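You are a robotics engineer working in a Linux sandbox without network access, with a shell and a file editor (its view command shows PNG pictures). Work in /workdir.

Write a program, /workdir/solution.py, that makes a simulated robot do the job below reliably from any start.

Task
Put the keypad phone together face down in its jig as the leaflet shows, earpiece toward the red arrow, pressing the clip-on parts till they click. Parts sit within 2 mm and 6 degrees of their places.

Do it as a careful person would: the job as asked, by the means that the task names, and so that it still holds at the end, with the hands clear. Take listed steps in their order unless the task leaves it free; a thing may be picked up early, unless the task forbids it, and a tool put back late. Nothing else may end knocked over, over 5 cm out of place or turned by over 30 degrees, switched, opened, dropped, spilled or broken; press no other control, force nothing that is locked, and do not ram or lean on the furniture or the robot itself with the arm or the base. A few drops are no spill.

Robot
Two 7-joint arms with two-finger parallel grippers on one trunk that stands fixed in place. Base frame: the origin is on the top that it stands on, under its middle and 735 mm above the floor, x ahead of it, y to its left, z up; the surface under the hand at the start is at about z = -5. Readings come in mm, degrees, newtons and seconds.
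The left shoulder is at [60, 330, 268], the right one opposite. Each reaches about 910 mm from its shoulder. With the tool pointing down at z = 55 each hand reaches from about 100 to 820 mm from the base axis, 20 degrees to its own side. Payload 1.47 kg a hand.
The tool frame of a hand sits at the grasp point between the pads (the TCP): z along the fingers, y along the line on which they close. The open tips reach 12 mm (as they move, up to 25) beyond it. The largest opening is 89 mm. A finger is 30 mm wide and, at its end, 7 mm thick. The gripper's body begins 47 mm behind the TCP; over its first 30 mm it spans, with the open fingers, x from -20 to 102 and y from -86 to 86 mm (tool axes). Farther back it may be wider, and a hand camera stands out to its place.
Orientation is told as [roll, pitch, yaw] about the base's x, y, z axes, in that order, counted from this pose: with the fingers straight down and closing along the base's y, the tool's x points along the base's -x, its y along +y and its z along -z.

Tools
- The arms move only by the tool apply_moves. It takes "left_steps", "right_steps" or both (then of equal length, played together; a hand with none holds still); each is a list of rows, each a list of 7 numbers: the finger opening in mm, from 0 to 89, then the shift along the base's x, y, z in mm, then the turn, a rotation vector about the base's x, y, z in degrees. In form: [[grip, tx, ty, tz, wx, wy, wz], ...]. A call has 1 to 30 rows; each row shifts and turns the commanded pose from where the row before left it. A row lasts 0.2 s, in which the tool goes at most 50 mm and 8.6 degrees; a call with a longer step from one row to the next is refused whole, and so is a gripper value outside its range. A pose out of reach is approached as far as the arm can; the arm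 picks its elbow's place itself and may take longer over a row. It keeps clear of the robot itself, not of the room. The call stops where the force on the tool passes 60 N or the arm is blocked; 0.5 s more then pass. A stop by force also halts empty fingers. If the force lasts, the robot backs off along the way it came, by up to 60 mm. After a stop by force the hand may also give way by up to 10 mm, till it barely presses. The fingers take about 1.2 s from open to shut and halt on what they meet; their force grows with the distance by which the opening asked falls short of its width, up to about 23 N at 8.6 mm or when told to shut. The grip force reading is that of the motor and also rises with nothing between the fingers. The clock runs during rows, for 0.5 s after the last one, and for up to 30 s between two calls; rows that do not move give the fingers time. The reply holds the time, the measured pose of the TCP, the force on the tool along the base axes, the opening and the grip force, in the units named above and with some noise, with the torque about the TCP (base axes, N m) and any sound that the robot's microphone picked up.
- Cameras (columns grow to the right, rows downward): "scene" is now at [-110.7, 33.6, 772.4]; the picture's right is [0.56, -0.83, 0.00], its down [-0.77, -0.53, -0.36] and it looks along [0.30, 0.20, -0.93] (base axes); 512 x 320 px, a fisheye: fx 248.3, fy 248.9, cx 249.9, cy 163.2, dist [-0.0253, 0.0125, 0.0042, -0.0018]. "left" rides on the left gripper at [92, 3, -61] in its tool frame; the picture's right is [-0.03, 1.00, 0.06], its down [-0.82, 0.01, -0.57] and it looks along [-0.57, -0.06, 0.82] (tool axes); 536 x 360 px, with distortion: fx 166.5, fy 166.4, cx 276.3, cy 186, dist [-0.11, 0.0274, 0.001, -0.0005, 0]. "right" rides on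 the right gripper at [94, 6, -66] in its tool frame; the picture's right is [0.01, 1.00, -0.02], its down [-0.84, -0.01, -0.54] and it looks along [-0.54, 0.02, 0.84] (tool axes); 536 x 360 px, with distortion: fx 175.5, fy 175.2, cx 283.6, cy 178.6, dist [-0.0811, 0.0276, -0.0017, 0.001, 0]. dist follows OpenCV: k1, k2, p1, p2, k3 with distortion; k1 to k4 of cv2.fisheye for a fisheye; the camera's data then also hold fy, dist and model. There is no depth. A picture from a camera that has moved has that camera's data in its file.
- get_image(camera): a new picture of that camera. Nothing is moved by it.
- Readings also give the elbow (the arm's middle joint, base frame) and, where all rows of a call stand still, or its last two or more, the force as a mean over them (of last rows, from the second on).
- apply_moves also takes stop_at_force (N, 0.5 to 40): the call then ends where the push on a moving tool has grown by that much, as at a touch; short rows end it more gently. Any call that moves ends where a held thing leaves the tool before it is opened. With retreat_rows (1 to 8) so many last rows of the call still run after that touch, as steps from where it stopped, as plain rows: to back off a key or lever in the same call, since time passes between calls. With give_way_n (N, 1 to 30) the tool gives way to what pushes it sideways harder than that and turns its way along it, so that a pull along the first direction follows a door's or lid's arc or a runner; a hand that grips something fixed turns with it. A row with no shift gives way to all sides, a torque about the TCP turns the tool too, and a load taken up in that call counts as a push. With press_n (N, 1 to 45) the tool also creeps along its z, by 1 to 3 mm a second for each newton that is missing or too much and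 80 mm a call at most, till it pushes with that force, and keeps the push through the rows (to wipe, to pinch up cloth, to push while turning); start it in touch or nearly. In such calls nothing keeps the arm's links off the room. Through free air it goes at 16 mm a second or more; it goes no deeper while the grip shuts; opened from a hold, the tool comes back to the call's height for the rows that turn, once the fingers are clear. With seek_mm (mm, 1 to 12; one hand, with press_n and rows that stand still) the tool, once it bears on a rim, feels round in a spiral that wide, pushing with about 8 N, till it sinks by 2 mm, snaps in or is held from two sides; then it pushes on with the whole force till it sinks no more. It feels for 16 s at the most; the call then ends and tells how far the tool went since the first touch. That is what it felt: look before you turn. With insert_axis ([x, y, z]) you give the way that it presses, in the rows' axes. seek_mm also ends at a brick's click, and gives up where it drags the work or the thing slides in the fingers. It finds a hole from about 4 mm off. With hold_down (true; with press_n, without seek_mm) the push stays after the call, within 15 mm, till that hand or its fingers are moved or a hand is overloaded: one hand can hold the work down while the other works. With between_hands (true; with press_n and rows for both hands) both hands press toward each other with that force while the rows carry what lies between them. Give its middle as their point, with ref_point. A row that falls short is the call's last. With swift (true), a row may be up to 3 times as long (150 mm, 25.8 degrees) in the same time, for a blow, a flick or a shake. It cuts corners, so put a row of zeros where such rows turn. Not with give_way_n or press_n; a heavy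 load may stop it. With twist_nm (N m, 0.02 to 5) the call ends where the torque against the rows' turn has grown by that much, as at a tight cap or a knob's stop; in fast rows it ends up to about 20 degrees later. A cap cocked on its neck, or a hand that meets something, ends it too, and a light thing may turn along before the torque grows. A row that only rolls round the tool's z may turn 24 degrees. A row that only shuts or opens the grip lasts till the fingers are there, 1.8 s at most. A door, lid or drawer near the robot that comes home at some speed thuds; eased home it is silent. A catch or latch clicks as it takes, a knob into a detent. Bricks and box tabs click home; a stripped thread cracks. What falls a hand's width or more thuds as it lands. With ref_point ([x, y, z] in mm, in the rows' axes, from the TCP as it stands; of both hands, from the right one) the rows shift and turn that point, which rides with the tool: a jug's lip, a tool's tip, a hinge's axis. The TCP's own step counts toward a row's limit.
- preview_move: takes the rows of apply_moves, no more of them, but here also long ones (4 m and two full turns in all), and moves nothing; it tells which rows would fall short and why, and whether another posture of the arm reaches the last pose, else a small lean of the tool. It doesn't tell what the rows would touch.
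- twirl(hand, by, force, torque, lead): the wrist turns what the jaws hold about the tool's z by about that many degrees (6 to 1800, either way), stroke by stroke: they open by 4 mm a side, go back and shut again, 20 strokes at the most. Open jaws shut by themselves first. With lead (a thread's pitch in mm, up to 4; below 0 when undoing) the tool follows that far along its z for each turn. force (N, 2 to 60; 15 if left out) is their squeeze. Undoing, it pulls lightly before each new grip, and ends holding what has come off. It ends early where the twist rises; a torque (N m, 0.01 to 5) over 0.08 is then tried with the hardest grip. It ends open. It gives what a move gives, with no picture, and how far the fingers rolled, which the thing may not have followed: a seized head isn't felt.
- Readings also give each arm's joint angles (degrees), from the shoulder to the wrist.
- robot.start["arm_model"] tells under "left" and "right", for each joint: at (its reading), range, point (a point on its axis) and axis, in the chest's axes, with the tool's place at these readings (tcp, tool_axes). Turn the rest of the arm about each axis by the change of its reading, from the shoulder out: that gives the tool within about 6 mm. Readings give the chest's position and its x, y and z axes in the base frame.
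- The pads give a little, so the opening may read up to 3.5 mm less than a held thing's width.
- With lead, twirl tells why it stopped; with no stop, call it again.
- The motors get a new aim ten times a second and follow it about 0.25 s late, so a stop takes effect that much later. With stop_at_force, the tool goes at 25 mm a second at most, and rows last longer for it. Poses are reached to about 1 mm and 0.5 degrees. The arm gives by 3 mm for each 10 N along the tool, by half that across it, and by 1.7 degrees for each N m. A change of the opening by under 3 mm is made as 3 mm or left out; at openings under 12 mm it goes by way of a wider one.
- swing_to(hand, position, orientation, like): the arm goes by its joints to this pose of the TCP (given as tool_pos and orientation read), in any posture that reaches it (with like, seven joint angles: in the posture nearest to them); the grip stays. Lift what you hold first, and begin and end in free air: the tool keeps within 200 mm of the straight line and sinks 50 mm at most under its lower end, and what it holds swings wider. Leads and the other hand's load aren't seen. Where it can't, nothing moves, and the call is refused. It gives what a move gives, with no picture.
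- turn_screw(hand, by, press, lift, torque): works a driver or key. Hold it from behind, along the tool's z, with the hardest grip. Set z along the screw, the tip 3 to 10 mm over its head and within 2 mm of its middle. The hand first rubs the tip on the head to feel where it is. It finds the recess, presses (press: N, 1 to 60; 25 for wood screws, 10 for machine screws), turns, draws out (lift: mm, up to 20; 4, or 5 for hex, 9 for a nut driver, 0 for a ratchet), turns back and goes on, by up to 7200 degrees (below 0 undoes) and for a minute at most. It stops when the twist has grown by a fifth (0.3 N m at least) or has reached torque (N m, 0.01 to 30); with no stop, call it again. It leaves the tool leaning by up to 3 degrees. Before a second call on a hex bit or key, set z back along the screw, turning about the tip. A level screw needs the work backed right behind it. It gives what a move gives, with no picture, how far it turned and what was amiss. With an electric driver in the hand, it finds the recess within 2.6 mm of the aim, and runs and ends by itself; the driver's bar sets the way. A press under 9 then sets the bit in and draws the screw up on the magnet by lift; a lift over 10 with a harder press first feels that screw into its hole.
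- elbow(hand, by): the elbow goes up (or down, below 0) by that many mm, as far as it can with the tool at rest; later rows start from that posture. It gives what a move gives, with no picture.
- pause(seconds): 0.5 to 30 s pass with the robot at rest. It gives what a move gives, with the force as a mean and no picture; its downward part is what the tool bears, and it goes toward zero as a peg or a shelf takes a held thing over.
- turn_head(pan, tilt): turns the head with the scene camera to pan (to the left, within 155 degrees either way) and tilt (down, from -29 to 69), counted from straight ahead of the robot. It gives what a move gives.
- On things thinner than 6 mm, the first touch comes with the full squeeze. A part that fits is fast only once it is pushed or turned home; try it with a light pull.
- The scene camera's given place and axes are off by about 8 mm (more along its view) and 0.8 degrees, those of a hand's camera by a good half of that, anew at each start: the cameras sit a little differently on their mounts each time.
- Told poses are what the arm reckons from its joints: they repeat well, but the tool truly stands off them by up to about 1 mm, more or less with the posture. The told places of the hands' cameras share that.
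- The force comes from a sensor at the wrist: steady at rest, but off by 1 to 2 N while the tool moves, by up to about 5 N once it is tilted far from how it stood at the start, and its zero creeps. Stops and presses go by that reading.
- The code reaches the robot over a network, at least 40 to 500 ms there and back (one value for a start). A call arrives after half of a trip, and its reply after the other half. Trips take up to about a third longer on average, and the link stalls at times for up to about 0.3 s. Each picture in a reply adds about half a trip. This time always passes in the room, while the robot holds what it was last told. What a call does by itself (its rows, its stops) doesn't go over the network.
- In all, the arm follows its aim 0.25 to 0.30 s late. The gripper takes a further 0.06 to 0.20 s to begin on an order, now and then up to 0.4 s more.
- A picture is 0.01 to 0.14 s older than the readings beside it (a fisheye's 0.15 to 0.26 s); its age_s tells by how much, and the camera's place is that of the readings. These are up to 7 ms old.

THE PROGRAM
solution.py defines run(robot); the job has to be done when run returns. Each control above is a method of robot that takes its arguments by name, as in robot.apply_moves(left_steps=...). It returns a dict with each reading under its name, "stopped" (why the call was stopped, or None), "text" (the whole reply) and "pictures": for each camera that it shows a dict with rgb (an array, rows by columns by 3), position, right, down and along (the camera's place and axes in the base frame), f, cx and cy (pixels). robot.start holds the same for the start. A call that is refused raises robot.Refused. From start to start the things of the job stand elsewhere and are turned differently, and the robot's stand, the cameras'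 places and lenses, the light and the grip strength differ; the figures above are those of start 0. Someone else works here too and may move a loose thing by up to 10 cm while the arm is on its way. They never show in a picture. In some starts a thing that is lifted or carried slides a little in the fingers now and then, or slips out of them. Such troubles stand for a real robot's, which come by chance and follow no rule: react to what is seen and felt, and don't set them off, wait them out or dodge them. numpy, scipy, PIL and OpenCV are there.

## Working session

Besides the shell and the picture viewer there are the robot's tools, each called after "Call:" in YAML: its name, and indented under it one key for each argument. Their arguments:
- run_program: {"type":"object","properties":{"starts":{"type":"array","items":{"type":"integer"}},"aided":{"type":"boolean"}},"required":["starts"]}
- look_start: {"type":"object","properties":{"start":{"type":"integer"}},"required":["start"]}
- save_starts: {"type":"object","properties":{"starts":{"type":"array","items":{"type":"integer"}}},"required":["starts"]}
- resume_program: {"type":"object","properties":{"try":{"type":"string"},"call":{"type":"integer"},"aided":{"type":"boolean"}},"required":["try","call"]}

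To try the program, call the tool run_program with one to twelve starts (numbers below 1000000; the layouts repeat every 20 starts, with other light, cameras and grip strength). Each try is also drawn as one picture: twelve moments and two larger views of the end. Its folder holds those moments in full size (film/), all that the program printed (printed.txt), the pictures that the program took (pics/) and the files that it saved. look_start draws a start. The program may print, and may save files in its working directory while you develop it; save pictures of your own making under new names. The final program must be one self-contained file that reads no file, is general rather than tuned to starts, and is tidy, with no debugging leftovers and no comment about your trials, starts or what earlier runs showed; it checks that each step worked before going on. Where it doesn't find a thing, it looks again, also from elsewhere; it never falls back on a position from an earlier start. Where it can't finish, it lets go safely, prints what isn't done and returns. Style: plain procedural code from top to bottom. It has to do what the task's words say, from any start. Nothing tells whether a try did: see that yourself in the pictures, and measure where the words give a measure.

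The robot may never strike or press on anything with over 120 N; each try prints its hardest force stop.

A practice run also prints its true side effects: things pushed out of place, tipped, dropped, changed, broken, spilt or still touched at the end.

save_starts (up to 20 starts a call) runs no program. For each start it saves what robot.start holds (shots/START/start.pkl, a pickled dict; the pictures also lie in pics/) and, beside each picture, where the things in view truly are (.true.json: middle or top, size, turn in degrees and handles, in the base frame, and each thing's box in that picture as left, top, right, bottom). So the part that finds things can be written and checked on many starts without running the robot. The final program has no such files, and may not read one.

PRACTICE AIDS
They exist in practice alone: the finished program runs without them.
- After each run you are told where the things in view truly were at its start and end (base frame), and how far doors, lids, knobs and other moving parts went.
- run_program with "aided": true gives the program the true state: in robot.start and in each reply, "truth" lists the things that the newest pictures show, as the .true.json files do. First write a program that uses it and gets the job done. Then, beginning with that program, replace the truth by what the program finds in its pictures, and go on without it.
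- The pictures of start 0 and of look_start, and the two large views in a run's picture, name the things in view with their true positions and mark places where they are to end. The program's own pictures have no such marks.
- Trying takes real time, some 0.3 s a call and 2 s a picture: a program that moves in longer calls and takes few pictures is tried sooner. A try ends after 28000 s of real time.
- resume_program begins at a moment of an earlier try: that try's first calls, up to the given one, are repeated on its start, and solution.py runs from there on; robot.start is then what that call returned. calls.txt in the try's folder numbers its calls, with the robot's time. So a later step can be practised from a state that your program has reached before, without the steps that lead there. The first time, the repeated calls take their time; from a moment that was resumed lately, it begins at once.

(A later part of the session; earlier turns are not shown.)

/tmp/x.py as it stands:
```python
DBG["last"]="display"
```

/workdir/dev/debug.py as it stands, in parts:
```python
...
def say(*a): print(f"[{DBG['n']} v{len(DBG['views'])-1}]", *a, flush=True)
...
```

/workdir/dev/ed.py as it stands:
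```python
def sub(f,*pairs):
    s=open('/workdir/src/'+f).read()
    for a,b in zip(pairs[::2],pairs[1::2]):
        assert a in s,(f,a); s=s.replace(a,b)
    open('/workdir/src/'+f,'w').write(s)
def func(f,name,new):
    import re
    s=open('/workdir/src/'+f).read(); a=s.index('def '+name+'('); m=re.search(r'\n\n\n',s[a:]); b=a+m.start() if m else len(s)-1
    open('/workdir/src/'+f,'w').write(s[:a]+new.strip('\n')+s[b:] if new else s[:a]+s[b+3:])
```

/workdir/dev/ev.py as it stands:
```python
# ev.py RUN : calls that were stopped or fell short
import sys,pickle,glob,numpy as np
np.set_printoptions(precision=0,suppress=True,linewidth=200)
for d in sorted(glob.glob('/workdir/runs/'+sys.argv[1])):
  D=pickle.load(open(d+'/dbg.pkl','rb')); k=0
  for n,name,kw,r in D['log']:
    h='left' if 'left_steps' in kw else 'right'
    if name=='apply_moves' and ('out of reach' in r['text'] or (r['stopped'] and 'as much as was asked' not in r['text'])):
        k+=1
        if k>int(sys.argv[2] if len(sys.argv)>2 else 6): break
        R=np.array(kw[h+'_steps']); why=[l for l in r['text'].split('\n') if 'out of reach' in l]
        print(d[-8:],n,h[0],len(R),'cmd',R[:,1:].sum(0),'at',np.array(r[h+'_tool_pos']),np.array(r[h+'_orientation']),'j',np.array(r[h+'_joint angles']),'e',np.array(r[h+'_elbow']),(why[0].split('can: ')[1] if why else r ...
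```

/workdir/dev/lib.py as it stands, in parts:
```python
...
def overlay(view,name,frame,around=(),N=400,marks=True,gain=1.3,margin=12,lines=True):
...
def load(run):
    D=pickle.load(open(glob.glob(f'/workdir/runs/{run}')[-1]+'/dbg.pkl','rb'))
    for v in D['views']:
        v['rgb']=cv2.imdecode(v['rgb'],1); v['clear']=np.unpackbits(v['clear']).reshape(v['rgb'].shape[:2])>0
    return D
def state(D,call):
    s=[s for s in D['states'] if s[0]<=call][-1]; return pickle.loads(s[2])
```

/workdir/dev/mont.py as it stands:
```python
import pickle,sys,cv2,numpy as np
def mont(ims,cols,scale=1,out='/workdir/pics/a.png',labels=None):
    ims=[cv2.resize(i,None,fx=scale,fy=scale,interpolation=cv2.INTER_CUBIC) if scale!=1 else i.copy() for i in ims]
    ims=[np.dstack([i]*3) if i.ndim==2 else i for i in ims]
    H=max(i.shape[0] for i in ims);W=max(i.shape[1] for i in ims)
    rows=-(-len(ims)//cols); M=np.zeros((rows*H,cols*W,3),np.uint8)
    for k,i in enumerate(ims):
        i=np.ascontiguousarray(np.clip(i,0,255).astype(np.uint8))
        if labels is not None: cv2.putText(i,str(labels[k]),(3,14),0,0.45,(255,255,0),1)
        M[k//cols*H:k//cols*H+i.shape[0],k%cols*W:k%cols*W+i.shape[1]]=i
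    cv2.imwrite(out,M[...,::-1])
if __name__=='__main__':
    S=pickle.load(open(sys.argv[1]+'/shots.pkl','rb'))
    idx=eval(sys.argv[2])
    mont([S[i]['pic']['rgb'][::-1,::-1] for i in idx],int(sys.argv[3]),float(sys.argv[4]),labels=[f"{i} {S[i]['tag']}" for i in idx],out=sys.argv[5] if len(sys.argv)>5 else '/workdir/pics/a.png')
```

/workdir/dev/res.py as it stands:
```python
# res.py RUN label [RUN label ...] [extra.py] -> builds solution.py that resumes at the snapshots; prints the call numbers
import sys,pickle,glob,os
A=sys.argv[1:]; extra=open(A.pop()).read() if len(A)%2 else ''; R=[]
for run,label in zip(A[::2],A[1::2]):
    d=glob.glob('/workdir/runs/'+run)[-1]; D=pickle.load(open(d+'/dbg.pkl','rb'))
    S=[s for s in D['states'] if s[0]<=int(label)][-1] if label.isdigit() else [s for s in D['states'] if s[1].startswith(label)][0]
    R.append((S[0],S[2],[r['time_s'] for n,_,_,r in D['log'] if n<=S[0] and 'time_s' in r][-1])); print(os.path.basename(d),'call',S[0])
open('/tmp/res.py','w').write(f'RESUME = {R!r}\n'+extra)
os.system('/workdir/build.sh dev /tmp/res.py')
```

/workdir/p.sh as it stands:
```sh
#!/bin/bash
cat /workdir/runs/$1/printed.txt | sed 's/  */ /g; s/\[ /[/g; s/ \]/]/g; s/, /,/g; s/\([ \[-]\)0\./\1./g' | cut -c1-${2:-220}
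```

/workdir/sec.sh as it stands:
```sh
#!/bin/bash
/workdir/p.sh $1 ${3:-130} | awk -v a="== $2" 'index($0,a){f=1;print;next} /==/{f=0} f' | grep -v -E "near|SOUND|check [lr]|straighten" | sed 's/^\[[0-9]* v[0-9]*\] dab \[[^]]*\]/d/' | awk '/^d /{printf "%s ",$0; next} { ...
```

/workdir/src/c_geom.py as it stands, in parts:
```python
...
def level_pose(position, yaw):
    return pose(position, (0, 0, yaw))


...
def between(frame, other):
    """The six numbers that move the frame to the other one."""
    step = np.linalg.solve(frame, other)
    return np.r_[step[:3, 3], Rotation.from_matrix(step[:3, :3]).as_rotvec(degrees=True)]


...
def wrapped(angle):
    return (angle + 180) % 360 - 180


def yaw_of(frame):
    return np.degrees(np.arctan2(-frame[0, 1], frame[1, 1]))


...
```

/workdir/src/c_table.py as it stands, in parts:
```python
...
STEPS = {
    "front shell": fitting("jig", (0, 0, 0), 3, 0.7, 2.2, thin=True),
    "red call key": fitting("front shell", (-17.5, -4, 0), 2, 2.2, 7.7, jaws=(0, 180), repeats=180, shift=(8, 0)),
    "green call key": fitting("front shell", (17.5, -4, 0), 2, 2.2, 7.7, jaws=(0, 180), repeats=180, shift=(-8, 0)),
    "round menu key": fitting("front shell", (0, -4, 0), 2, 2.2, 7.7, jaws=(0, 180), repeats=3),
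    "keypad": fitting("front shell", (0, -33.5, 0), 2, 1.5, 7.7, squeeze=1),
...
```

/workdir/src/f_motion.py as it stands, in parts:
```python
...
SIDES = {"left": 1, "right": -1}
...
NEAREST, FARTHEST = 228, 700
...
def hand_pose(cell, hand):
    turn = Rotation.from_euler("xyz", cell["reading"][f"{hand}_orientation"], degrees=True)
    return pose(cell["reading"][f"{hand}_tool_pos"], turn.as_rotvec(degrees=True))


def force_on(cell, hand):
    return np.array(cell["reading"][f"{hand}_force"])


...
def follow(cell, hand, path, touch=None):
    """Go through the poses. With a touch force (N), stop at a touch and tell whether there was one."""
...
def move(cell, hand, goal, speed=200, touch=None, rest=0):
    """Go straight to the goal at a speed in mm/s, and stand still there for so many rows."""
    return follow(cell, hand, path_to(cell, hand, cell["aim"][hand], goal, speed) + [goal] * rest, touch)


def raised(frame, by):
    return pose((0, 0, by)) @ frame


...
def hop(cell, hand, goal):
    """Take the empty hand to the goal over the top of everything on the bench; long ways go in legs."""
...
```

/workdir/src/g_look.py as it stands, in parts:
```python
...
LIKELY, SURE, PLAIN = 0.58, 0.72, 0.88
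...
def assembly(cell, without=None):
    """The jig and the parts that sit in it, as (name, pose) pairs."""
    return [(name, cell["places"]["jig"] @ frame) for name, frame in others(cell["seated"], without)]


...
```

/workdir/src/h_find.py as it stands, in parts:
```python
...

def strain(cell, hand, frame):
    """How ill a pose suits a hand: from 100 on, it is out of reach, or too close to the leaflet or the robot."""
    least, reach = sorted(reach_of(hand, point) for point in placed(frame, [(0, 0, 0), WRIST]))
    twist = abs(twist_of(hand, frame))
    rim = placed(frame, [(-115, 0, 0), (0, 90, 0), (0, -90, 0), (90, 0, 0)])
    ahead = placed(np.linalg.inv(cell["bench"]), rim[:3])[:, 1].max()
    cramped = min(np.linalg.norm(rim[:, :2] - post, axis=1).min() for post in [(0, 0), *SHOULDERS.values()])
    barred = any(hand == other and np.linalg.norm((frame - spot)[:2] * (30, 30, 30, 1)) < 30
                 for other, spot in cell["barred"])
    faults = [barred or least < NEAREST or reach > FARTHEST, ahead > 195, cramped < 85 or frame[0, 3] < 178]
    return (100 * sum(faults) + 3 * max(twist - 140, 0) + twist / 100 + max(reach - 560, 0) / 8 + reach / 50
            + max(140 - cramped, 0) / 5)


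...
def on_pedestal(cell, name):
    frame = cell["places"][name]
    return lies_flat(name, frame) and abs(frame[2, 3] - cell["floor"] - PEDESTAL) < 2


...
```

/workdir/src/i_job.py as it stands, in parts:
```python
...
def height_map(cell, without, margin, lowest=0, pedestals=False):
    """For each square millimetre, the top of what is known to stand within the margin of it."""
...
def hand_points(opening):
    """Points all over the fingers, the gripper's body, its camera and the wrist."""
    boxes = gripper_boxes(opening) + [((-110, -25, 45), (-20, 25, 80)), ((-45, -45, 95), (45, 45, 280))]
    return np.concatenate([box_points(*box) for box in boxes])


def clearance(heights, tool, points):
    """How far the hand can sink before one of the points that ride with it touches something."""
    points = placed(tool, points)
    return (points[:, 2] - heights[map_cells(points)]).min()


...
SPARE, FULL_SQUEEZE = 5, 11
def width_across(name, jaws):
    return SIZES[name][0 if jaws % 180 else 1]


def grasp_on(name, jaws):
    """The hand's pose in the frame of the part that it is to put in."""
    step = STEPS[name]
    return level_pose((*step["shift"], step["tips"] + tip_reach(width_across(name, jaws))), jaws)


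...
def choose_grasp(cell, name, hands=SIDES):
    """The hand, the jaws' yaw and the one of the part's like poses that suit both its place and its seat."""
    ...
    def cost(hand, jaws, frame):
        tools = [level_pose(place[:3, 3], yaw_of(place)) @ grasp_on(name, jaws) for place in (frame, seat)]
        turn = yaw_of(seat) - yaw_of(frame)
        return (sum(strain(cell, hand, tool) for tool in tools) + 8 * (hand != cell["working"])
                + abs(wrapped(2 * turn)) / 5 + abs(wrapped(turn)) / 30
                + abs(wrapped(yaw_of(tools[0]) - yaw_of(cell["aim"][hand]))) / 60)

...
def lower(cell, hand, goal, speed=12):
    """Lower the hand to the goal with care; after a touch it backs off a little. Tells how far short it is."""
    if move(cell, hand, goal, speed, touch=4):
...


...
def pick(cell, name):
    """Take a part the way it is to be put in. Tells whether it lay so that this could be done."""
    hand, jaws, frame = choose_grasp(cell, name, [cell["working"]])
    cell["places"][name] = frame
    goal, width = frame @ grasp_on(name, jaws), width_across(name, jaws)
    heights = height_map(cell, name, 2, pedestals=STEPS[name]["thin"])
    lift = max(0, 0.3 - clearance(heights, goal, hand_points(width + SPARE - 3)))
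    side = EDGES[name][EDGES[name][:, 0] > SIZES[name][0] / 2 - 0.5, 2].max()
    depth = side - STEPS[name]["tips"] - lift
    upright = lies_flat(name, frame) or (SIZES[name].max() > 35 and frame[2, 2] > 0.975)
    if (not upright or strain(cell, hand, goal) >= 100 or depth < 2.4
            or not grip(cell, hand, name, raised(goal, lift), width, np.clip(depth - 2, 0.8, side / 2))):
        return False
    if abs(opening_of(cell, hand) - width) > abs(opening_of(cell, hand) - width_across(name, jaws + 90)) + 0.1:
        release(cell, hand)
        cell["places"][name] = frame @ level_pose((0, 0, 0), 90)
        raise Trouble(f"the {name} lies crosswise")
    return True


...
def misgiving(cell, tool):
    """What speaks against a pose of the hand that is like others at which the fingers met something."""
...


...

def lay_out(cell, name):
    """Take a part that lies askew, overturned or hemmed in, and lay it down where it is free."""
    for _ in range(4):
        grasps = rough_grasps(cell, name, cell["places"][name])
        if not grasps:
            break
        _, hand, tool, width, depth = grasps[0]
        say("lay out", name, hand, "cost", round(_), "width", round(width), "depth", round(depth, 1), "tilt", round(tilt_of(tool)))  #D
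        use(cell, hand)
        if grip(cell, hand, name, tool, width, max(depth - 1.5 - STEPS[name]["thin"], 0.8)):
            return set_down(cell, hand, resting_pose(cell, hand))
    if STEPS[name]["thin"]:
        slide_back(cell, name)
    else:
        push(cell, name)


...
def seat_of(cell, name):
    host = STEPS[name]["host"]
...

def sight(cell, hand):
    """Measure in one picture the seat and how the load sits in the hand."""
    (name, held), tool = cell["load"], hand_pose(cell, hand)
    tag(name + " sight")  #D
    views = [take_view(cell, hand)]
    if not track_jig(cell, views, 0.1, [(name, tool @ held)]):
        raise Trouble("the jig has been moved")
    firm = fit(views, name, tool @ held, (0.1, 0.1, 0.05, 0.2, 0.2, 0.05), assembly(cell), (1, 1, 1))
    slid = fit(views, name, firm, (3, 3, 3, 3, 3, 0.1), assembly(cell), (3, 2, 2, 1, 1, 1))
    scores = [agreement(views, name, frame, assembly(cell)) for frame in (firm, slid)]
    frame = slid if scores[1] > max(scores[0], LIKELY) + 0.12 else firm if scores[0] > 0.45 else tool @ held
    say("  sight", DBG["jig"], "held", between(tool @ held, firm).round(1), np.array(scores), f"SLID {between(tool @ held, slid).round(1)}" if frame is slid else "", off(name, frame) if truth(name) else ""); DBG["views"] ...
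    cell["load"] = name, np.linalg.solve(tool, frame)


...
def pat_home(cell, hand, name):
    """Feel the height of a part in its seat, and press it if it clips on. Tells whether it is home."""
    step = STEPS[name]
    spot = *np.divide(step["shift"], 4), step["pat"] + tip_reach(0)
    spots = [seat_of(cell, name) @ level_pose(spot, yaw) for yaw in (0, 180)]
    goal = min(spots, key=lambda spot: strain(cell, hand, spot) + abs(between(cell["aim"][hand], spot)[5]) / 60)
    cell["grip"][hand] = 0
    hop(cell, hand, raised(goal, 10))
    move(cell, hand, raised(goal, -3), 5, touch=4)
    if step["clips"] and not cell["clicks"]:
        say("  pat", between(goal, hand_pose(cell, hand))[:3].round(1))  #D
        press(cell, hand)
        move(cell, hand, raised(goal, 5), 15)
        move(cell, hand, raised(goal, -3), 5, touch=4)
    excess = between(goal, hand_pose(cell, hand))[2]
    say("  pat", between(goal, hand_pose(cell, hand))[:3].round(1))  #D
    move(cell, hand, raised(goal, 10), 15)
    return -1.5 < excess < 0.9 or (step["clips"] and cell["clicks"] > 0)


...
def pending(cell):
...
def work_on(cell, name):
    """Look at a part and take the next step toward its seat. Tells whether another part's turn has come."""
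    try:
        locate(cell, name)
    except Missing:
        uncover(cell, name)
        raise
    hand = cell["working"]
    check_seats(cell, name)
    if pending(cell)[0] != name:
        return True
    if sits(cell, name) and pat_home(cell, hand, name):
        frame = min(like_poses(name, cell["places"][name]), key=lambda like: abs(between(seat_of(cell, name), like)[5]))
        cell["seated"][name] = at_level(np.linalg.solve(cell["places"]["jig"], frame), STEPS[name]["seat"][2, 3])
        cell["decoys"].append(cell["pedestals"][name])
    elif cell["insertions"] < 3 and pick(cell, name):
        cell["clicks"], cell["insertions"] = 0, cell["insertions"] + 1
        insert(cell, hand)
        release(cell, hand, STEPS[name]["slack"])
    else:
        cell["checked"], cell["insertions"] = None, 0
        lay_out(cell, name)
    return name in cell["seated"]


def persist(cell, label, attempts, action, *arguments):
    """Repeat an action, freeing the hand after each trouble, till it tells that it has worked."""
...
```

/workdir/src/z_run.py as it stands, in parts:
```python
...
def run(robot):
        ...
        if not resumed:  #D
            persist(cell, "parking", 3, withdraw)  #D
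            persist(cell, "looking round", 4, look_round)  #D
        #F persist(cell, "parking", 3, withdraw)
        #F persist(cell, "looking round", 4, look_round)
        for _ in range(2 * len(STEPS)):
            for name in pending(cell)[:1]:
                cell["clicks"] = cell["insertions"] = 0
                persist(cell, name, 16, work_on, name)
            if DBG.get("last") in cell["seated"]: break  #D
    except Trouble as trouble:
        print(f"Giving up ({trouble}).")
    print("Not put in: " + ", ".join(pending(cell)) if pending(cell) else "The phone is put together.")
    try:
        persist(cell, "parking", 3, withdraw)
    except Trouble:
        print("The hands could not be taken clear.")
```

View /workdir/pics/a.png

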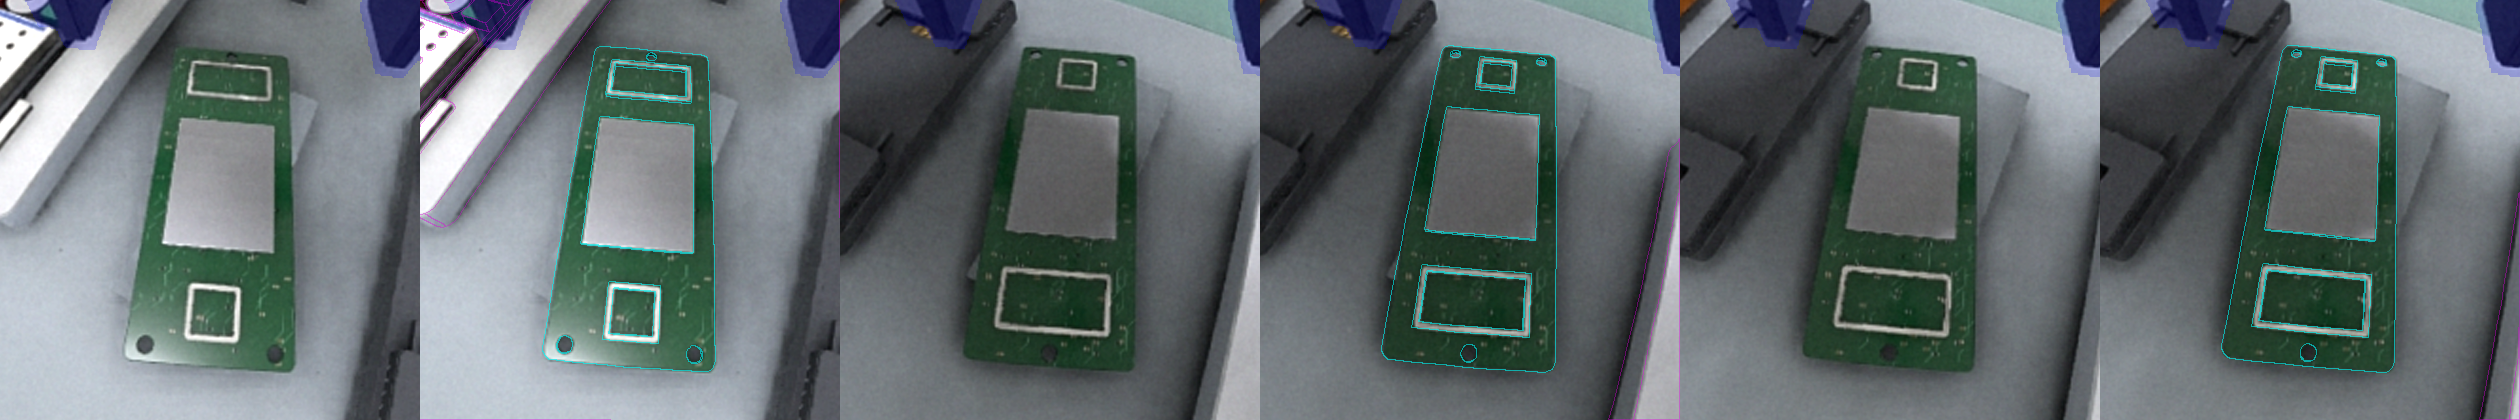

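```bash
cd /workdir && python3 - <<'E'
exec(open('dev/ed.py').read())
sub('i_job.py','''def lay_out(cell, name):
    """Take a part that lies askew, overturned or hemmed in, and lay it down where it is free."""
''','''def square_up(cell, name):
    """Twist the open fingers about a thin part till it is in line with its pedestal. Tells whether this applied."""
    hand, jaws, frame = choose_grasp(cell, name, [cell["working"]])
    skew, opening = wrapped(2 * (yaw_of(frame) - yaw_of(cell["bench"]))) / 2, width_across(name, jaws) + 12
    turns = np.linspace(skew / 2, skew + 19 * np.sign(skew), 10)
    path = [frame @ level_pose((0, 0, -1), -turn) @ grasp_on(name, jaws) for turn in turns]
    heights, fingers = height_map(cell, name, 1), hand_points(opening)
    free = all(clearance(heights, tool, fingers) > 0 and strain(cell, hand, tool) < 100 for tool in path)
    if not (free and STEPS[name]["tips"] < 0 and on_pedestal(cell, name) and 7 < abs(skew) < 25):
        return False
    cell["grip"][hand] = opening
    cell["handled"].add(name)
    hop(cell, hand, raised(path[0], 14))
    if lower(cell, hand, path[0]) > 1.5:
        return False
    follow(cell, hand, path[1:] + path[-1:], touch=4)
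    say("square up", round(skew), between(path[-1], hand_pose(cell, hand)).round(1), force_on(cell, hand))  #D
    follow(cell, hand, [cell["aim"][hand] @ level_pose((0, 0, 0), 8 * np.sign(skew))])
    move(cell, hand, raised(cell["aim"][hand], 14), 25)
    cell["places"][name] = frame @ level_pose((0, 0, 0), -skew)
    return True


def lay_out(cell, name):
    """Take a part that lies askew, overturned or hemmed in, and lay it down where it is free."""
''','''    else:
        cell["checked"], cell["insertions"] = None, 0
''','''    elif not square_up(cell, name):
        cell["checked"], cell["insertions"] = None, 0
''',
'''    frame = slid if scores[1] > max(scores[0], LIKELY) + 0.12 else firm if scores[0] > 0.45 else tool @ held
''','''    # A load seldom slides upward: more likely it only looks a little too large.
    doubt = 0.12 + 0.03 * max((slid - firm)[2, 3], 0)
    frame = slid if scores[1] > max(scores[0], LIKELY) + doubt else firm if scores[0] > 0.45 else tool @ held
''','return -1.5 < excess < 0.9 or','return -1.5 < excess < 0.9 + 0.25 * step["thin"] or')
sub('z_run.py','persist(cell, name, 16,','persist(cell, name, 24,')
E
echo 'DBG["last"]="circuit board"' > /tmp/x.py; python3 dev/res.py 050_start509 "circuit board" 049_start402 "circuit board" 050_start514 "circuit board" /tmp/x.py
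```

```text
1826 solution.py
050_start509 call 381
049_start402 call 418
050_start514 call 503
```

Call:
resume_program:
  try: "050_start509"
  call: 381

```text
start 509: the program ran to its end; ended at 771 s after 88 calls; force stops 0; side effects: none; picture: runs/051_start509/film.png
truly, at the start (base frame, mm): front shell middle [327.0, 120.0, 16.0], turned -91.0 degrees; display middle [272.0, 230.0, 14.0], turned -99.0 degrees; keypad middle [347.0, 225.0, 14.0], turned -88.0 degrees; round menu key middle [276.0, 301.0, 14.0], turned -93.0 degrees; green call key middle [331.0, 297.0, 14.0], turned -93.0 degrees; red call key middle [386.0, 294.0, 14.0], turned -93.0 degrees; earpiece middle [414.0, 221.0, 13.0], turned -130.0 degrees; green circuit board middle [294.0, -85.0, 12.0], turned 105.0 degrees; camera middle [413.0, -88.0, 13.0], turned -93.0 degrees; ringer speaker middle [415.0, -159.0, 13.0], turned 69.0 degrees; rear frame middle [288.0, -176.0, 17.0], turned 87.0 degrees; small battery middle [411.0, -246.0, 13.0], turned -170.0 degrees; orange back cover middle [292.0, -263.0, 15.0], turned 89.0 degrees; phone jig middle [340.0, 21.0, 12.0], turned -93.0 degrees; keypad phone leaflet middle [607.0, 7.0, 123.0], turned -93.0 degrees; keypad phone parts board middle [345.0, 21.0, 6.0], turned -93.0 degrees
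truly, at the end (base frame, mm): front shell middle [340.0, 22.0, 24.0], turned -93.0 degrees; display middle [368.0, 20.0, 22.0], turned -93.0 degrees; green circuit board middle [340.0, 22.0, 28.0], turned -93.0 degrees; camera middle [413.0, -88.0, 13.0], turned -93.0 degrees; ringer speaker middle [415.0, -159.0, 13.0], turned 69.0 degrees; rear frame middle [288.0, -176.0, 17.0], turned 87.0 degrees; small battery middle [411.0, -246.0, 13.0], turned -170.0 degrees; orange back cover middle [292.0, -263.0, 15.0], turned 89.0 degrees
                                                                                                                                                                                                                                                                                                                                                                                                                                                                                                                                                                                                                                                                                                                                                                                                                                                                                                                                                                                                                                                                                                                                                                                                                                                                                                                                                                                                                                                                                                                                                                                                                                                                                                                                                                                                                                                                                                                             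                                                                                                                                                                                                                                                                                                                                                                                                                                                                                                                                                                                                                                               real 161 cpu 6 views 11
```

Call:
resume_program:
  try: "049_start402"
  call: 418

```text
start 402: the program ran to its end; ended at 827 s after 56 calls; force stops 0; side effects: none; picture: runs/052_start402/film.png
truly, at the start (base frame, mm): front shell middle [280.0, 120.0, 13.0], turned 98.0 degrees; display middle [234.0, 200.0, 12.0], turned 90.0 degrees; keypad middle [298.0, 221.0, 12.0], turned -79.0 degrees; round menu key middle [216.0, 284.0, 12.0], turned -84.0 degrees; green call key middle [271.0, 290.0, 12.0], turned -84.0 degrees; red call key middle [325.0, 296.0, 12.0], turned -84.0 degrees; earpiece middle [362.0, 226.0, 11.0], turned 114.0 degrees; green circuit board middle [296.0, -98.0, 10.0], turned -102.0 degrees; camera middle [414.0, -78.0, 11.0], turned 107.0 degrees; ringer speaker middle [434.0, -145.0, 11.0], turned -76.0 degrees; rear frame middle [318.0, -185.0, 14.0], turned 102.0 degrees; small battery middle [443.0, -235.0, 11.0], turned -167.0 degrees; orange back cover middle [317.0, -272.0, 12.0], turned 96.0 degrees; keypad phone leaflet middle [598.0, 69.0, 121.0], turned -84.0 degrees; phone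 jig middle [325.0, 19.0, 9.0], turned -84.0 degrees; keypad phone parts board middle [330.0, 20.0, 3.0], turned -84.0 degrees
truly, at the end (base frame, mm): front shell middle [326.0, 19.0, 21.0], turned -84.0 degrees; display middle [353.0, 22.0, 20.0], turned -84.0 degrees; green circuit board middle [326.0, 19.0, 26.0], turned -84.0 degrees; camera middle [414.0, -78.0, 11.0], turned 107.0 degrees; ringer speaker middle [434.0, -145.0, 11.0], turned -76.0 degrees; rear frame middle [318.0, -185.0, 14.0], turned 102.0 degrees; small battery middle [443.0, -235.0, 11.0], turned -167.0 degrees; orange back cover middle [317.0, -272.0, 12.0], turned 96.0 degrees
                                                                                                                                                                                                                                                                                                                                                                                                                                                                                                                                                                                                                                                                                                                                                                                                                                                                                                                                                                                                                                                                                                                                                                                                                                                                                                                                                                                                                                                                                                                                                                                                                                                                                                                                                                                            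                                                                                                                                                                                                                                                                                                                                                                                                                                                                                                                                                                                                                                                                                                                                                                                  real 97 cpu 4 views 7
```

Call:
resume_program:
  try: "050_start514"
  call: 503

```text
start 514: the program ran to its end; ended at 806 s after 46 calls; force stops 0; side effects: none; picture: runs/053_start514/film.png
truly, at the start (base frame, mm): front shell middle [252.0, 137.0, 18.0], turned 104.0 degrees; display middle [198.0, 229.0, 16.0], turned -91.0 degrees; keypad middle [273.0, 230.0, 16.0], turned -85.0 degrees; round menu key middle [198.0, 300.0, 16.0], turned -90.0 degrees; green call key middle [253.0, 301.0, 16.0], turned -90.0 degrees; red call key middle [308.0, 301.0, 16.0], turned -90.0 degrees; earpiece middle [337.0, 231.0, 15.0], turned 101.0 degrees; green circuit board middle [239.0, -92.0, 14.0], turned 101.0 degrees; camera middle [364.0, -77.0, 15.0], turned -80.0 degrees; ringer speaker middle [370.0, -149.0, 15.0], turned -82.0 degrees; rear frame middle [256.0, -173.0, 18.0], turned 94.0 degrees; small battery middle [369.0, -237.0, 15.0], turned 161.0 degrees; orange back cover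 middle [241.0, -263.0, 16.0], turned 90.0 degrees; keypad phone leaflet middle [554.0, 27.0, 126.0], turned -90.0 degrees; phone jig middle [279.0, 26.0, 13.0], turned -90.0 degrees; keypad phone parts board middle [284.0, 26.0, 7.0], turned -90.0 degrees
truly, at the end (base frame, mm): front shell middle [280.0, 25.0, 26.0], turned -90.0 degrees; display middle [308.0, 25.0, 24.0], turned -90.0 degrees; keypad middle [246.0, 25.0, 24.0], turned -90.0 degrees; round menu key middle [276.0, 25.0, 24.0], turned -114.0 degrees; green call key middle [276.0, 8.0, 24.0], turned -89.0 degrees; red call key middle [276.0, 42.0, 24.0], turned -90.0 degrees; earpiece middle [335.0, 25.0, 25.0], turned -90.0 degrees; green circuit board middle [279.0, 25.0, 30.0], turned -89.0 degrees; camera middle [364.0, -78.0, 15.0], turned -80.0 degrees; ringer speaker middle [370.0, -149.0, 15.0], turned -82.0 degrees; rear frame middle [256.0, -174.0, 18.0], turned 94.0 degrees; small battery middle [369.0, -237.0, 15.0], turned 161.0 degrees; orange back cover middle [241.0, -263.0, 16.0], turned 90.0 degrees
                                                                                                                                                                                                                                                                                                                                                                                                                                                                                                                                                                                                                                                                                                                                                                                                                                                                                                                                                                                                                                                                                                                                                                                                                                                                                                                                       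                                                                                                                                                                                                                                                                                                                                                                                                                                                                                                                                                                                                                                                                                                                                                                                                                                                                                                                                                                                                                                                                                                                                                                                                                                       real 73 cpu 3 views 5
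```

```bash
cd /workdir && for r in 051_start509 052_start402 053_start514; do ./sec.sh $r circuit | head -7; done; sed -n 83,89p src/b_shapes.py; cat > /tmp/t.py <<'E'
exec(open('/workdir/dev/lib.py').read())
seen={}
for d in sorted(glob.glob('/workdir/runs/04[4579]_*')+glob.glob('/workdir/runs/050*')):
    L=int(d.split('start')[1])%20
    if L in seen: continue
    D=pickle.load(open(d+'/dbg.pkl','rb')); S=[s for s in D['states'] if s[1].startswith('round')]
    if not S: continue
    c=pickle.loads(S[0][2]); c.setdefault('barred',[]); n='round menu key'
    h,j,f=choose_grasp(c,n); seen[L]=1
    s=seat_of(c,n); z=level_pose(f[:3,3],yaw_of(s))
    print(L,f[:2,3].round(),h,j,'turn',round(wrapped(yaw_of(s)-yaw_of(f))),'zero-turn strains',[(hh[0],jj,round(strain(c,hh,z@grasp_on(n,jj))),round(strain(c,hh,s@grasp_on(n,jj)))) for hh in SIDES for jj in (0,180)] if abs(wrapped(yaw_of(s)-yaw_of(f)))>3 else '')
E
python3 /tmp/t.py
```

```text
[381 v-1] == circuit board
[388 v1] locate circuit board left .87 [294.3 -84.1 12.5 105.6 .3] foot 8.89 
[406 v1] grip left 50.0 [.1 -1.3 2.1] 5.0
circuit board: stopped in row 5 (left hand): the held thing left the tool; the commanded pose is now the measured one
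[418 v5] locate circuit board left .9 [295.9 -89.6 12.3 107. .3] foot 8.55 
[418 v5] seat green call key .66 gap 55
[422 v5] square up 20 [. -.1 -.6 -.1 .1 -.2] [-.2 -.4 .5]
[418 v-1] == circuit board
[426 v1] locate circuit board left .81 [294. -98. 11.7 -102.5 .4] foot 8.97 
[431 v1] square up -19 [.1 -.6 -.2 .2 -.1 -.1] [.2 .2 -.1]
[440 v3] locate circuit board left .82 [294.9 -97.4 11.9 -82.3 .3] foot 9.12 
[446 v3] grip left 49.9 [-.3 .3 .] 1.0
[450 v4] sight jig .90 [-. -.1 .5 .1] held [-.3 -.2 .4 -.3 -. -.1] [.79 .8] 
d [.5 -.4 .2 -.] 1.9 [460 v6] locate circuit board left .84 [324.3 19.2 27.1 -84.1 .5] foot 24.28 jig .93 [.2 -.1 -.4 -.1]
[503 v-1] == circuit board
[511 v1] locate circuit board right .81 [238.6 -92. 15. 101. .8] foot 9.4 
[521 v1] grip right 49.9 [-.4 -2.1 1.3] 7.0
[525 v2] sight jig .74 [.2 .1 .5 .2] held [-.1 -.4 .1 -.1 .2 -.2] [.87 .86] 
d [-.6 -.3 .3 .2] .3 [535 v4] locate circuit board right .91 [278.7 24.7 30.1 -89.6 .6] foot 24.91 jig .78 [.3 .1 -.8 -.2]
[535 v4] sits? [.35 -.64 .21 . . .15]
[539 v4] pat [-.1 -.3 .9]
    "round menu key": [
        solid("grey", 0, 2.4, circle(7.5)), solid("grey", 2.4, 7.7, circle(9.5)), solid("black", 7.9, 7.9, circle(2))],
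    "keypad": [
        solid("white", 0, 2.4, outline(39, 32, 1)),
        solid("white", 2.4, 7.7, outline(46, 38, 1)),
        solid("black", 7.9, 7.9, *(circle(1.6, 12.6 * i, 3.8 * j) for i in (-1, 0, 1) for j in (-3, -1, 1, 3))),
        solid("blue", 7.9, 7.9, outline(40, 2.5, y=16.75))],
3 [294. 293.] left 180 turn -1 zero-turn strains 
8 [215. 270.] right 0 turn -1 zero-turn strains 
10 [275. 237.] left 180 turn 1 zero-turn strains 
12 [ 348. -223.] right 0 turn 2 zero-turn strains 
15 [239. 240.] right 0 turn -1 zero-turn strains 
19 [258. 244.] right 0 turn 1 zero-turn strains 
0 [268. 308.] right 0 turn 1 zero-turn strains 
1 [216. 224.] right 0 turn 0 zero-turn strains 
4 [224. 293.] right 0 turn -1 zero-turn strains 
11 [245. 256.] right 0 turn -1 zero-turn strains 
17 [280. 306.] right 0 turn 1 zero-turn strains 
2 [216. 283.] right 0 turn -2 zero-turn strains 
5 [212. 279.] right 0 turn -3 zero-turn strains 
7 [218. 284.] right 0 turn -7 zero-turn strains [('l', 0, 216, 20), ('l', 180, 216, 8), ('r', 0, 134, 8), ('r', 180, 218, 34)]
9 [277. 300.] right 0 turn 1 zero-turn strains 
13 [231. 235.] right 0 turn 0 zero-turn strains 
14 [198. 299.] right 0 turn -23 zero-turn strains [('l', 0, 220, 24), ('l', 180, 220, 8), ('r', 0, 140, 9), ('r', 180, 224, 35)]
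16 [231. 282.] right 0 turn 0 zero-turn strains 
18 [297. 228.] left 180 turn 1 zero-turn strains 
6 [218. 255.] right 0 turn -1 zero-turn strains 
```

```bash
cd /workdir && python3 - <<'E'
exec(open('dev/ed.py').read())
sub('i_job.py','''    elif not square_up(cell, name):
        cell["checked"]''','''    else:
        cell["checked"]''',
'''    if pending(cell)[0] != name:
        return True
''','''    if pending(cell)[0] != name:
        return True
    if square_up(cell, name):
        return False
''',
'''        return (sum(strain(cell, hand, tool) for tool in tools) + 8 * (hand != cell["working"])
                + abs(wrapped(2 * turn)) / 5 + abs(wrapped(turn)) / 30
''','''        return (sum(strain(cell, hand, tool, width_across(name, jaws) + SPARE) for tool in tools)
                + 8 * (hand != cell["working"]) + abs(wrapped(2 * turn)) / 5 + abs(wrapped(turn)) / 30
''','or strain(cell, hand, goal) >= 100 or depth < 2.4','or strain(cell, hand, goal, width + SPARE) >= 100 or depth < 2.4')
func('i_job.py','square_up','''
def square_up(cell, name):
    """Twist the open fingers about a part that they take below its foot, till it is in line with its pedestal.

    Tells whether this was needed and there was room for it.
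    """
    hand, jaws, frame = choose_grasp(cell, name, [cell["working"]])
    skew, opening = wrapped(2 * (yaw_of(frame) - yaw_of(cell["bench"]))) / 2, width_across(name, jaws) + 12
    if not (STEPS[name]["tips"] < 0 and on_pedestal(cell, name) and 7 < abs(skew) < 25):
        return False
    turns = np.linspace(skew / 2, skew + 18 * np.sign(skew), 10)
    path = [frame @ level_pose((0, 0, -1), -turn) @ grasp_on(name, jaws) for turn in turns]
    heights, fingers = height_map(cell, name, 1), hand_points(opening)
    if any(clearance(heights, tool, fingers) < 0 or strain(cell, hand, tool) + misgiving(cell, tool) >= 100
           for tool in path):
        return False
    cell["grip"][hand] = opening
    cell["handled"].add(name)
    cell["bumps"].append(path[0])
    hop(cell, hand, raised(path[0], 14))
    if lower(cell, hand, path[0]) < 1.5:
        follow(cell, hand, path[1:] + path[-1:] + path[:5:-1], touch=4)
        cell["places"][name] = frame @ level_pose((0, 0, 0), -skew)
    say("square up", round(skew), between(path[6], hand_pose(cell, hand)).round(1), force_on(cell, hand))  #D
    move(cell, hand, raised(cell["aim"][hand], 14), 25)
    return True
''')
sub('h_find.py','def strain(cell, hand, frame):','def strain(cell, hand, frame, opening=89):',
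'''    faults = [barred or least < NEAREST or reach > FARTHEST, ahead > 195, cramped < 85 or frame[0, 3] < 178]
''','''    faults = [barred or least < NEAREST or reach > FARTHEST, ahead > 195,
              cramped < 40 + opening / 2 or frame[0, 3] < 178]
''')
E
python3 /tmp/t.py | awk '{printf "%s:%s/%s ",$1,$(NF-5),$(NF-2)}'; python3 dev/res.py 050_start509 "circuit board" 050_start514 "round" /tmp/x.py
```

```text
3:left/-1 8:right/-1 10:left/1 12:right/2 15:right/-1 19:right/1 0:right/1 1:right/0 4:right/-1 11:right/-1 17:right/1 2:right/-2 5:right/0 7:right/-1 9:right/1 13:right/0 14:right/-2 16:right/0 18:left/1 6:right/-1 1833 solution.py
050_start509 call 381
050_start514 call 255
```

Call:
resume_program:
  try: "050_start509"
  call: 381

```text
start 509: the program ran to its end; ended at 733 s after 64 calls; force stops 0; side effects: none; picture: runs/054_start509/film.png
truly, at the start (base frame, mm): front shell middle [327.0, 120.0, 16.0], turned -91.0 degrees; display middle [272.0, 230.0, 14.0], turned -99.0 degrees; keypad middle [347.0, 225.0, 14.0], turned -88.0 degrees; round menu key middle [276.0, 301.0, 14.0], turned -93.0 degrees; green call key middle [331.0, 297.0, 14.0], turned -93.0 degrees; red call key middle [386.0, 294.0, 14.0], turned -93.0 degrees; earpiece middle [414.0, 221.0, 13.0], turned -130.0 degrees; green circuit board middle [294.0, -85.0, 12.0], turned 105.0 degrees; camera middle [413.0, -88.0, 13.0], turned -93.0 degrees; ringer speaker middle [415.0, -159.0, 13.0], turned 69.0 degrees; rear frame middle [288.0, -176.0, 17.0], turned 87.0 degrees; small battery middle [411.0, -246.0, 13.0], turned -170.0 degrees; orange back cover middle [292.0, -263.0, 15.0], turned 89.0 degrees; phone jig middle [340.0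, 21.0, 12.0], turned -93.0 degrees; keypad phone leaflet middle [607.0, 7.0, 123.0], turned -93.0 degrees; keypad phone parts board middle [345.0, 21.0, 6.0], turned -93.0 degrees
truly, at the end (base frame, mm): front shell middle [340.0, 21.0, 24.0], turned -93.0 degrees; display middle [368.0, 20.0, 22.0], turned -93.0 degrees; green circuit board middle [340.0, 21.0, 28.0], turned -93.0 degrees; camera middle [413.0, -88.0, 13.0], turned -93.0 degrees; ringer speaker middle [415.0, -159.0, 13.0], turned 69.0 degrees; rear frame middle [288.0, -176.0, 17.0], turned 87.0 degrees; small battery middle [411.0, -246.0, 13.0], turned -170.0 degrees; orange back cover middle [292.0, -263.0, 15.0], turned 89.0 degrees
                                                                                                                                                                                                                                                                                                                                                                                                                                                                                                                                                                                                                                                                                                                                                                                                                                                                                                                                                                                                                                                                                                                                                                                                                                                                                                                                                                                                                                                                                                                                                                                                                                                                                                                                        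                                                                                                                                                                                                                                                                                                                                                                                                                                                                                                                                                                                                                                                                                                                                                                                                                                     real 106 cpu 3 views 7
```

Call:
resume_program:
  try: "050_start514"
  call: 255

```text
start 514: the program ran to its end; ended at 6233 s after 3407 calls; force stops 0; side effects: none; picture: runs/055_start514/film.png
truly, at the start (base frame, mm): front shell middle [252.0, 137.0, 18.0], turned 104.0 degrees; display middle [198.0, 229.0, 16.0], turned -91.0 degrees; keypad middle [273.0, 230.0, 16.0], turned -85.0 degrees; round menu key middle [198.0, 300.0, 16.0], turned -90.0 degrees; green call key middle [253.0, 301.0, 16.0], turned -90.0 degrees; red call key middle [308.0, 301.0, 16.0], turned -90.0 degrees; earpiece middle [337.0, 231.0, 15.0], turned 101.0 degrees; green circuit board middle [239.0, -92.0, 14.0], turned 101.0 degrees; camera middle [364.0, -77.0, 15.0], turned -80.0 degrees; ringer speaker middle [370.0, -149.0, 15.0], turned -82.0 degrees; rear frame middle [256.0, -173.0, 18.0], turned 94.0 degrees; small battery middle [369.0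, -237.0, 15.0], turned 161.0 degrees; orange back cover middle [241.0, -263.0, 16.0], turned 90.0 degrees; keypad phone leaflet middle [554.0, 27.0, 126.0], turned -90.0 degrees; phone jig middle [279.0, 26.0, 13.0], turned -90.0 degrees; keypad phone parts board middle [284.0, 26.0, 7.0], turned -90.0 degrees
truly, at the end (base frame, mm): front shell middle [279.0, 26.0, 26.0], turned -90.0 degrees; display middle [307.0, 26.0, 24.0], turned -90.0 degrees; keypad middle [246.0, 25.0, 24.0], turned -90.0 degrees; round menu key middle [275.0, 25.0, 24.0], turned 59.0 degrees; green call key middle [275.0, 8.0, 24.0], turned -89.0 degrees; red call key middle [275.0, 43.0, 24.0], turned -90.0 degrees; earpiece middle [333.0, 26.0, 26.0], turned -90.0 degrees; green circuit board middle [238.0, -92.0, 14.0], turned 101.0 degrees; rear frame middle [378.0, 236.0, 11.0], turned 1.0 degrees; small battery middle [368.0, -237.0, 15.0], turned 161.0 degrees; orange back cover middle [380.0, -114.0, 13.0], turned 1.0 degrees
                                                                                                                                                                                                                                                                                                                                                                                                                                                                                                                                                                                                                                                                                                                                                                                                                                                                                                                                                                                                                                                                                                                                                                                                                                                                                                                                                                                                                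                                                                                                                                                                                                                                                                                                                                                                                                                                                                                                                                                                                                                                                                                                                                                                                                                                                                                                                                                                                                                                                                                                                                                       real 5241 cpu 1239 views 777
```

```bash
cd /workdir && ./sec.sh 054_start509 circuit; ./sec.sh 055_start514 round;  ./sec.sh 055_start514 circuit; python3 dev/ev.py '05[45]*' | cut -c1-200; python3 dev/res.py 050_start501 "rear frame"
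```

```text
[381 v-1] == circuit board
[388 v1] locate circuit board left .86 [294.3 -84.2 12.5 105.6 .3] foot 8.98 
[393 v1] square up 19 [-. -. -.3 .3 .1 .2] [-.1 -.4 .6]
[401 v3] locate circuit board left .9 [294.7 -84.8 12.5 86.4 .2] foot 8.97 
[413 v3] grip left 50.0 [-.3 -.3 .1] 1.0
[417 v4] sight jig .90 [-. .1 .5 .1] held [.3 -.2 .2 -.5 -.4 .] [.83 .83] 
d [-. .9 2.8 -.1] 1.9 d [-.9 .5 3.4 -.1] 1.9 d [.6 .5 .3 .4] 1.9 [431 v6] locate circuit board left .86 [340.1 22. 27.8 -92.5 .1] foot 24.03 jig .94 [-.3 -.4 -.3 -.]
[431 v6] sits? [-.05 .2 -. -. . .61]
[435 v6] pat [-.2 -. .2]
Not put in: ringer speaker,camera,rear frame,battery,back cover
[255 v-1] == round menu key
round menu key: the right hand fell short of its aim
[274 v4] locate round menu key right .95 [197.3 300.1 16.6 123.1 1.2] foot 8.4 
[286 v4] grip right 18.7 [.5 .8 .2] .0
[290 v5] sight jig .86 [. -. . -.1] held [.2 -. .1 . .1 .] [.75 .71] 
d [-.1 .3 .1 .1] .0 [303 v7] locate round menu key right .98 [275. 25. 24.1 -91.8 2.6] foot 16.22 jig .89 [-.2 .1 -.3 .]
[303 v7] sits? [.14 -.07 -. . . 1.34]
[307 v7] pat [-.5 .4 .4]
start514 261 r 4 cmd [ 0. 65.  2.  0.  0.  0.] at [198. 280.  63.] [ -0.   0. -90.] j [69. 41. 11. 87. -9. 53. -8.] e [ 135. -111.  455.] row 2 (row 2: the arm would meet the robot's body; short by 20
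1832 solution.py
050_start501 call 588
```

```bash
cd /workdir && python3 - <<'E'
exec(open('dev/ed.py').read())
sub('i_job.py',
'''        return (sum(strain(cell, hand, tool, width_across(name, jaws) + SPARE) for tool in tools)
                + 8 * (hand != cell["working"]) + abs(wrapped(2 * turn)) / 5 + abs(wrapped(turn)) / 30
''','''        return (sum(strain(cell, hand, tool) for tool in tools) + 8 * (hand != cell["working"])
                + abs(wrapped(2 * turn)) / 5 + abs(wrapped(turn)) / 30
''','or strain(cell, hand, goal, width + SPARE) >= 100 or depth < 2.4','or strain(cell, hand, goal) >= 100 or depth < 2.4')
sub('h_find.py','def strain(cell, hand, frame, opening=89):','def strain(cell, hand, frame):',
'''    faults = [barred or least < NEAREST or reach > FARTHEST, ahead > 195,
              cramped < 40 + opening / 2 or frame[0, 3] < 178]
''','''    faults = [barred or least < NEAREST or reach > FARTHEST, ahead > 195, cramped < 85 or frame[0, 3] < 178]
''')
E
./sec.sh 055_start514 earpiece 150 | head -34; tail -4 runs/055_start514/printed.txt | cut -c1-200
```

```text
[411 v21] == earpiece
[433 v25] locate earpiece left .93 [337.5 231.6 15.5 101.6 4.3] foot 8.71 
[443 v25] grip left 16.1 [. .4 .] 1.0
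[449 v26] sight jig .80 [.3 -.2 .1 -.] held [. -.2 -.1 .1 . .] [.73 .95] SLID [.9 -3.8 2.8 -2.2 -.8 -.] 
d [.1 -. 5.9 .1] 9.2 [459 v28] locate earpiece left .51 [278.7 43.6 25.2 -90.1 8.] foot 18.35 jig .86 [-.4 .1 -. .1]
[463 v30] locate earpiece left .68 [211.6 110.1 18. -154.1 59.8] foot 12.0 .5 jig .88 [.1 -.4 .5 .]
[469 v32] locate earpiece left .48 [195.7 119.8 7.9 10.1 25.2] foot .77 
[478 v34] locate earpiece left .43 [227.9 116.9 8.1 -150.3 83.5] foot 3.21 .1 
[533 v46] survey earpiec .93,
[533 v46] unclear earpiece
[542 v50] locate earpiece left .63 [222.3 20.7 33.8 3. 70.2] foot 30.7 -.3 jig .80 [-.4 -. .2 -.]
[549 v52] locate earpiece left .55 [219. 45.9 20.5 -83.3 74.2] foot 15.6 .3 jig .84 [.3 -.2 .1 -.1]
[555 v54] locate circuit board left .89 [238.9 -91.9 14.2 101.2 .3] foot 8.24 
[561 v56] locate rear frame left .77 [255.9 -172.9 19. 93.9 .1] foot 8.2 
[567 v58] locate back cover left .85 [240.4 -262.2 16.7 90.3 .1] foot 8.43 
earpiece: the earpiece is nowhere to be seen
[582 v62] locate earpiece left .62 [222.3 19.2 34.6 -1.4 71.4] foot 31.66 -.3 jig .80 [-.4 . -.2 -.1]
[586 v64] locate earpiece left .58 [271.4 43.1 25.2 -92.9 18.2] foot 18.45 jig .84 [.2 -.1 .2 .]
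[638 v76] survey earpiec .98,
[638 v76] unclear earpiece
[647 v80] locate earpiece left .58 [296.9 -166.1 20.9 -81.7 26.2] foot 19.34 -.9 
[654 v82] locate earpiece left .52 [297.1 -167.2 21.8 -143.6 82.8] foot 17.36 .1 
[660 v84] locate circuit board left .89 [238.8 -91.9 14.3 101.2 .2] foot 8.48 
[666 v86] locate rear frame left .76 [255.7 -173. 19. 93.9 .2] foot 8.34 
[666 v86] lay out rear frame left cost 24 width 56 depth 8.8 tilt 0
[674 v86] grip left 56.1 [-.2 -.3 .6] 1.0
[674 v86] set down rear frame [-280. 100.] pitch 0 cost (85,53)
earpiece: the earpiece is nowhere to be seen
[693 v90] locate earpiece left .76 [269.1 -172.1 16.7 90.6 26.8] foot 15.2 -.9 
[699 v92] locate earpiece left .47 [222.3 -117.9 .7 177.5 84.6] foot -3.07 -.1 
[705 v94] locate earpiece left .5 [268.7 -179.7 15.3 -101.5 88.8] foot 11.36 -.0 
[758 v106] survey earpiec .93,
[758 v106] unclear earpiece
[769 v110] locate earpiece left .73 [378.2 -148.1 14.8 81.6 75.8] foot 11.5 -.2 
Giving up (earpiece: no success in 24 attempts).
Not put in: earpiece, circuit board, ringer speaker, camera, rear frame, battery, back cover
[3657 v776] == parking
                                                                                                                                                                                                        
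```

```bash
cd /workdir && cat > /tmp/t.py <<'E'
exec(open('/workdir/dev/lib.py').read())
D=load('055_start514'); c=state(D,455); n='earpiece'; seat=seat_of(c,n)
ims=[]
v=D['views'][26]; S=v['scene']
ims+=[overlay(v,*S[-1],S[:-1],N=330,lines=l,marks=False,margin=16) for l in (0,1)]
for i in (27,28,29,30): ims.append(overlay(D['views'][i],n,seat,assembly(c),N=330,lines=0,marks=False,gain=2,margin=18))
D2=load('050_start513'); v=D2['views'][91]; S=v['scene']
ims+=[overlay(v,*S[-1],S[:-1],N=330,lines=l,marks=False,margin=16) for l in (0,1)]
mont(ims,4)
pickle.dump({'views':D['views'][:60],'states':[s for s in D['states'] if s[0]<600],'log':[l for l in D['log'] if l[0]<600]},open('/tmp/small514.pkl','wb'))
E
python3 /tmp/t.py
```

```text
(no output)
```

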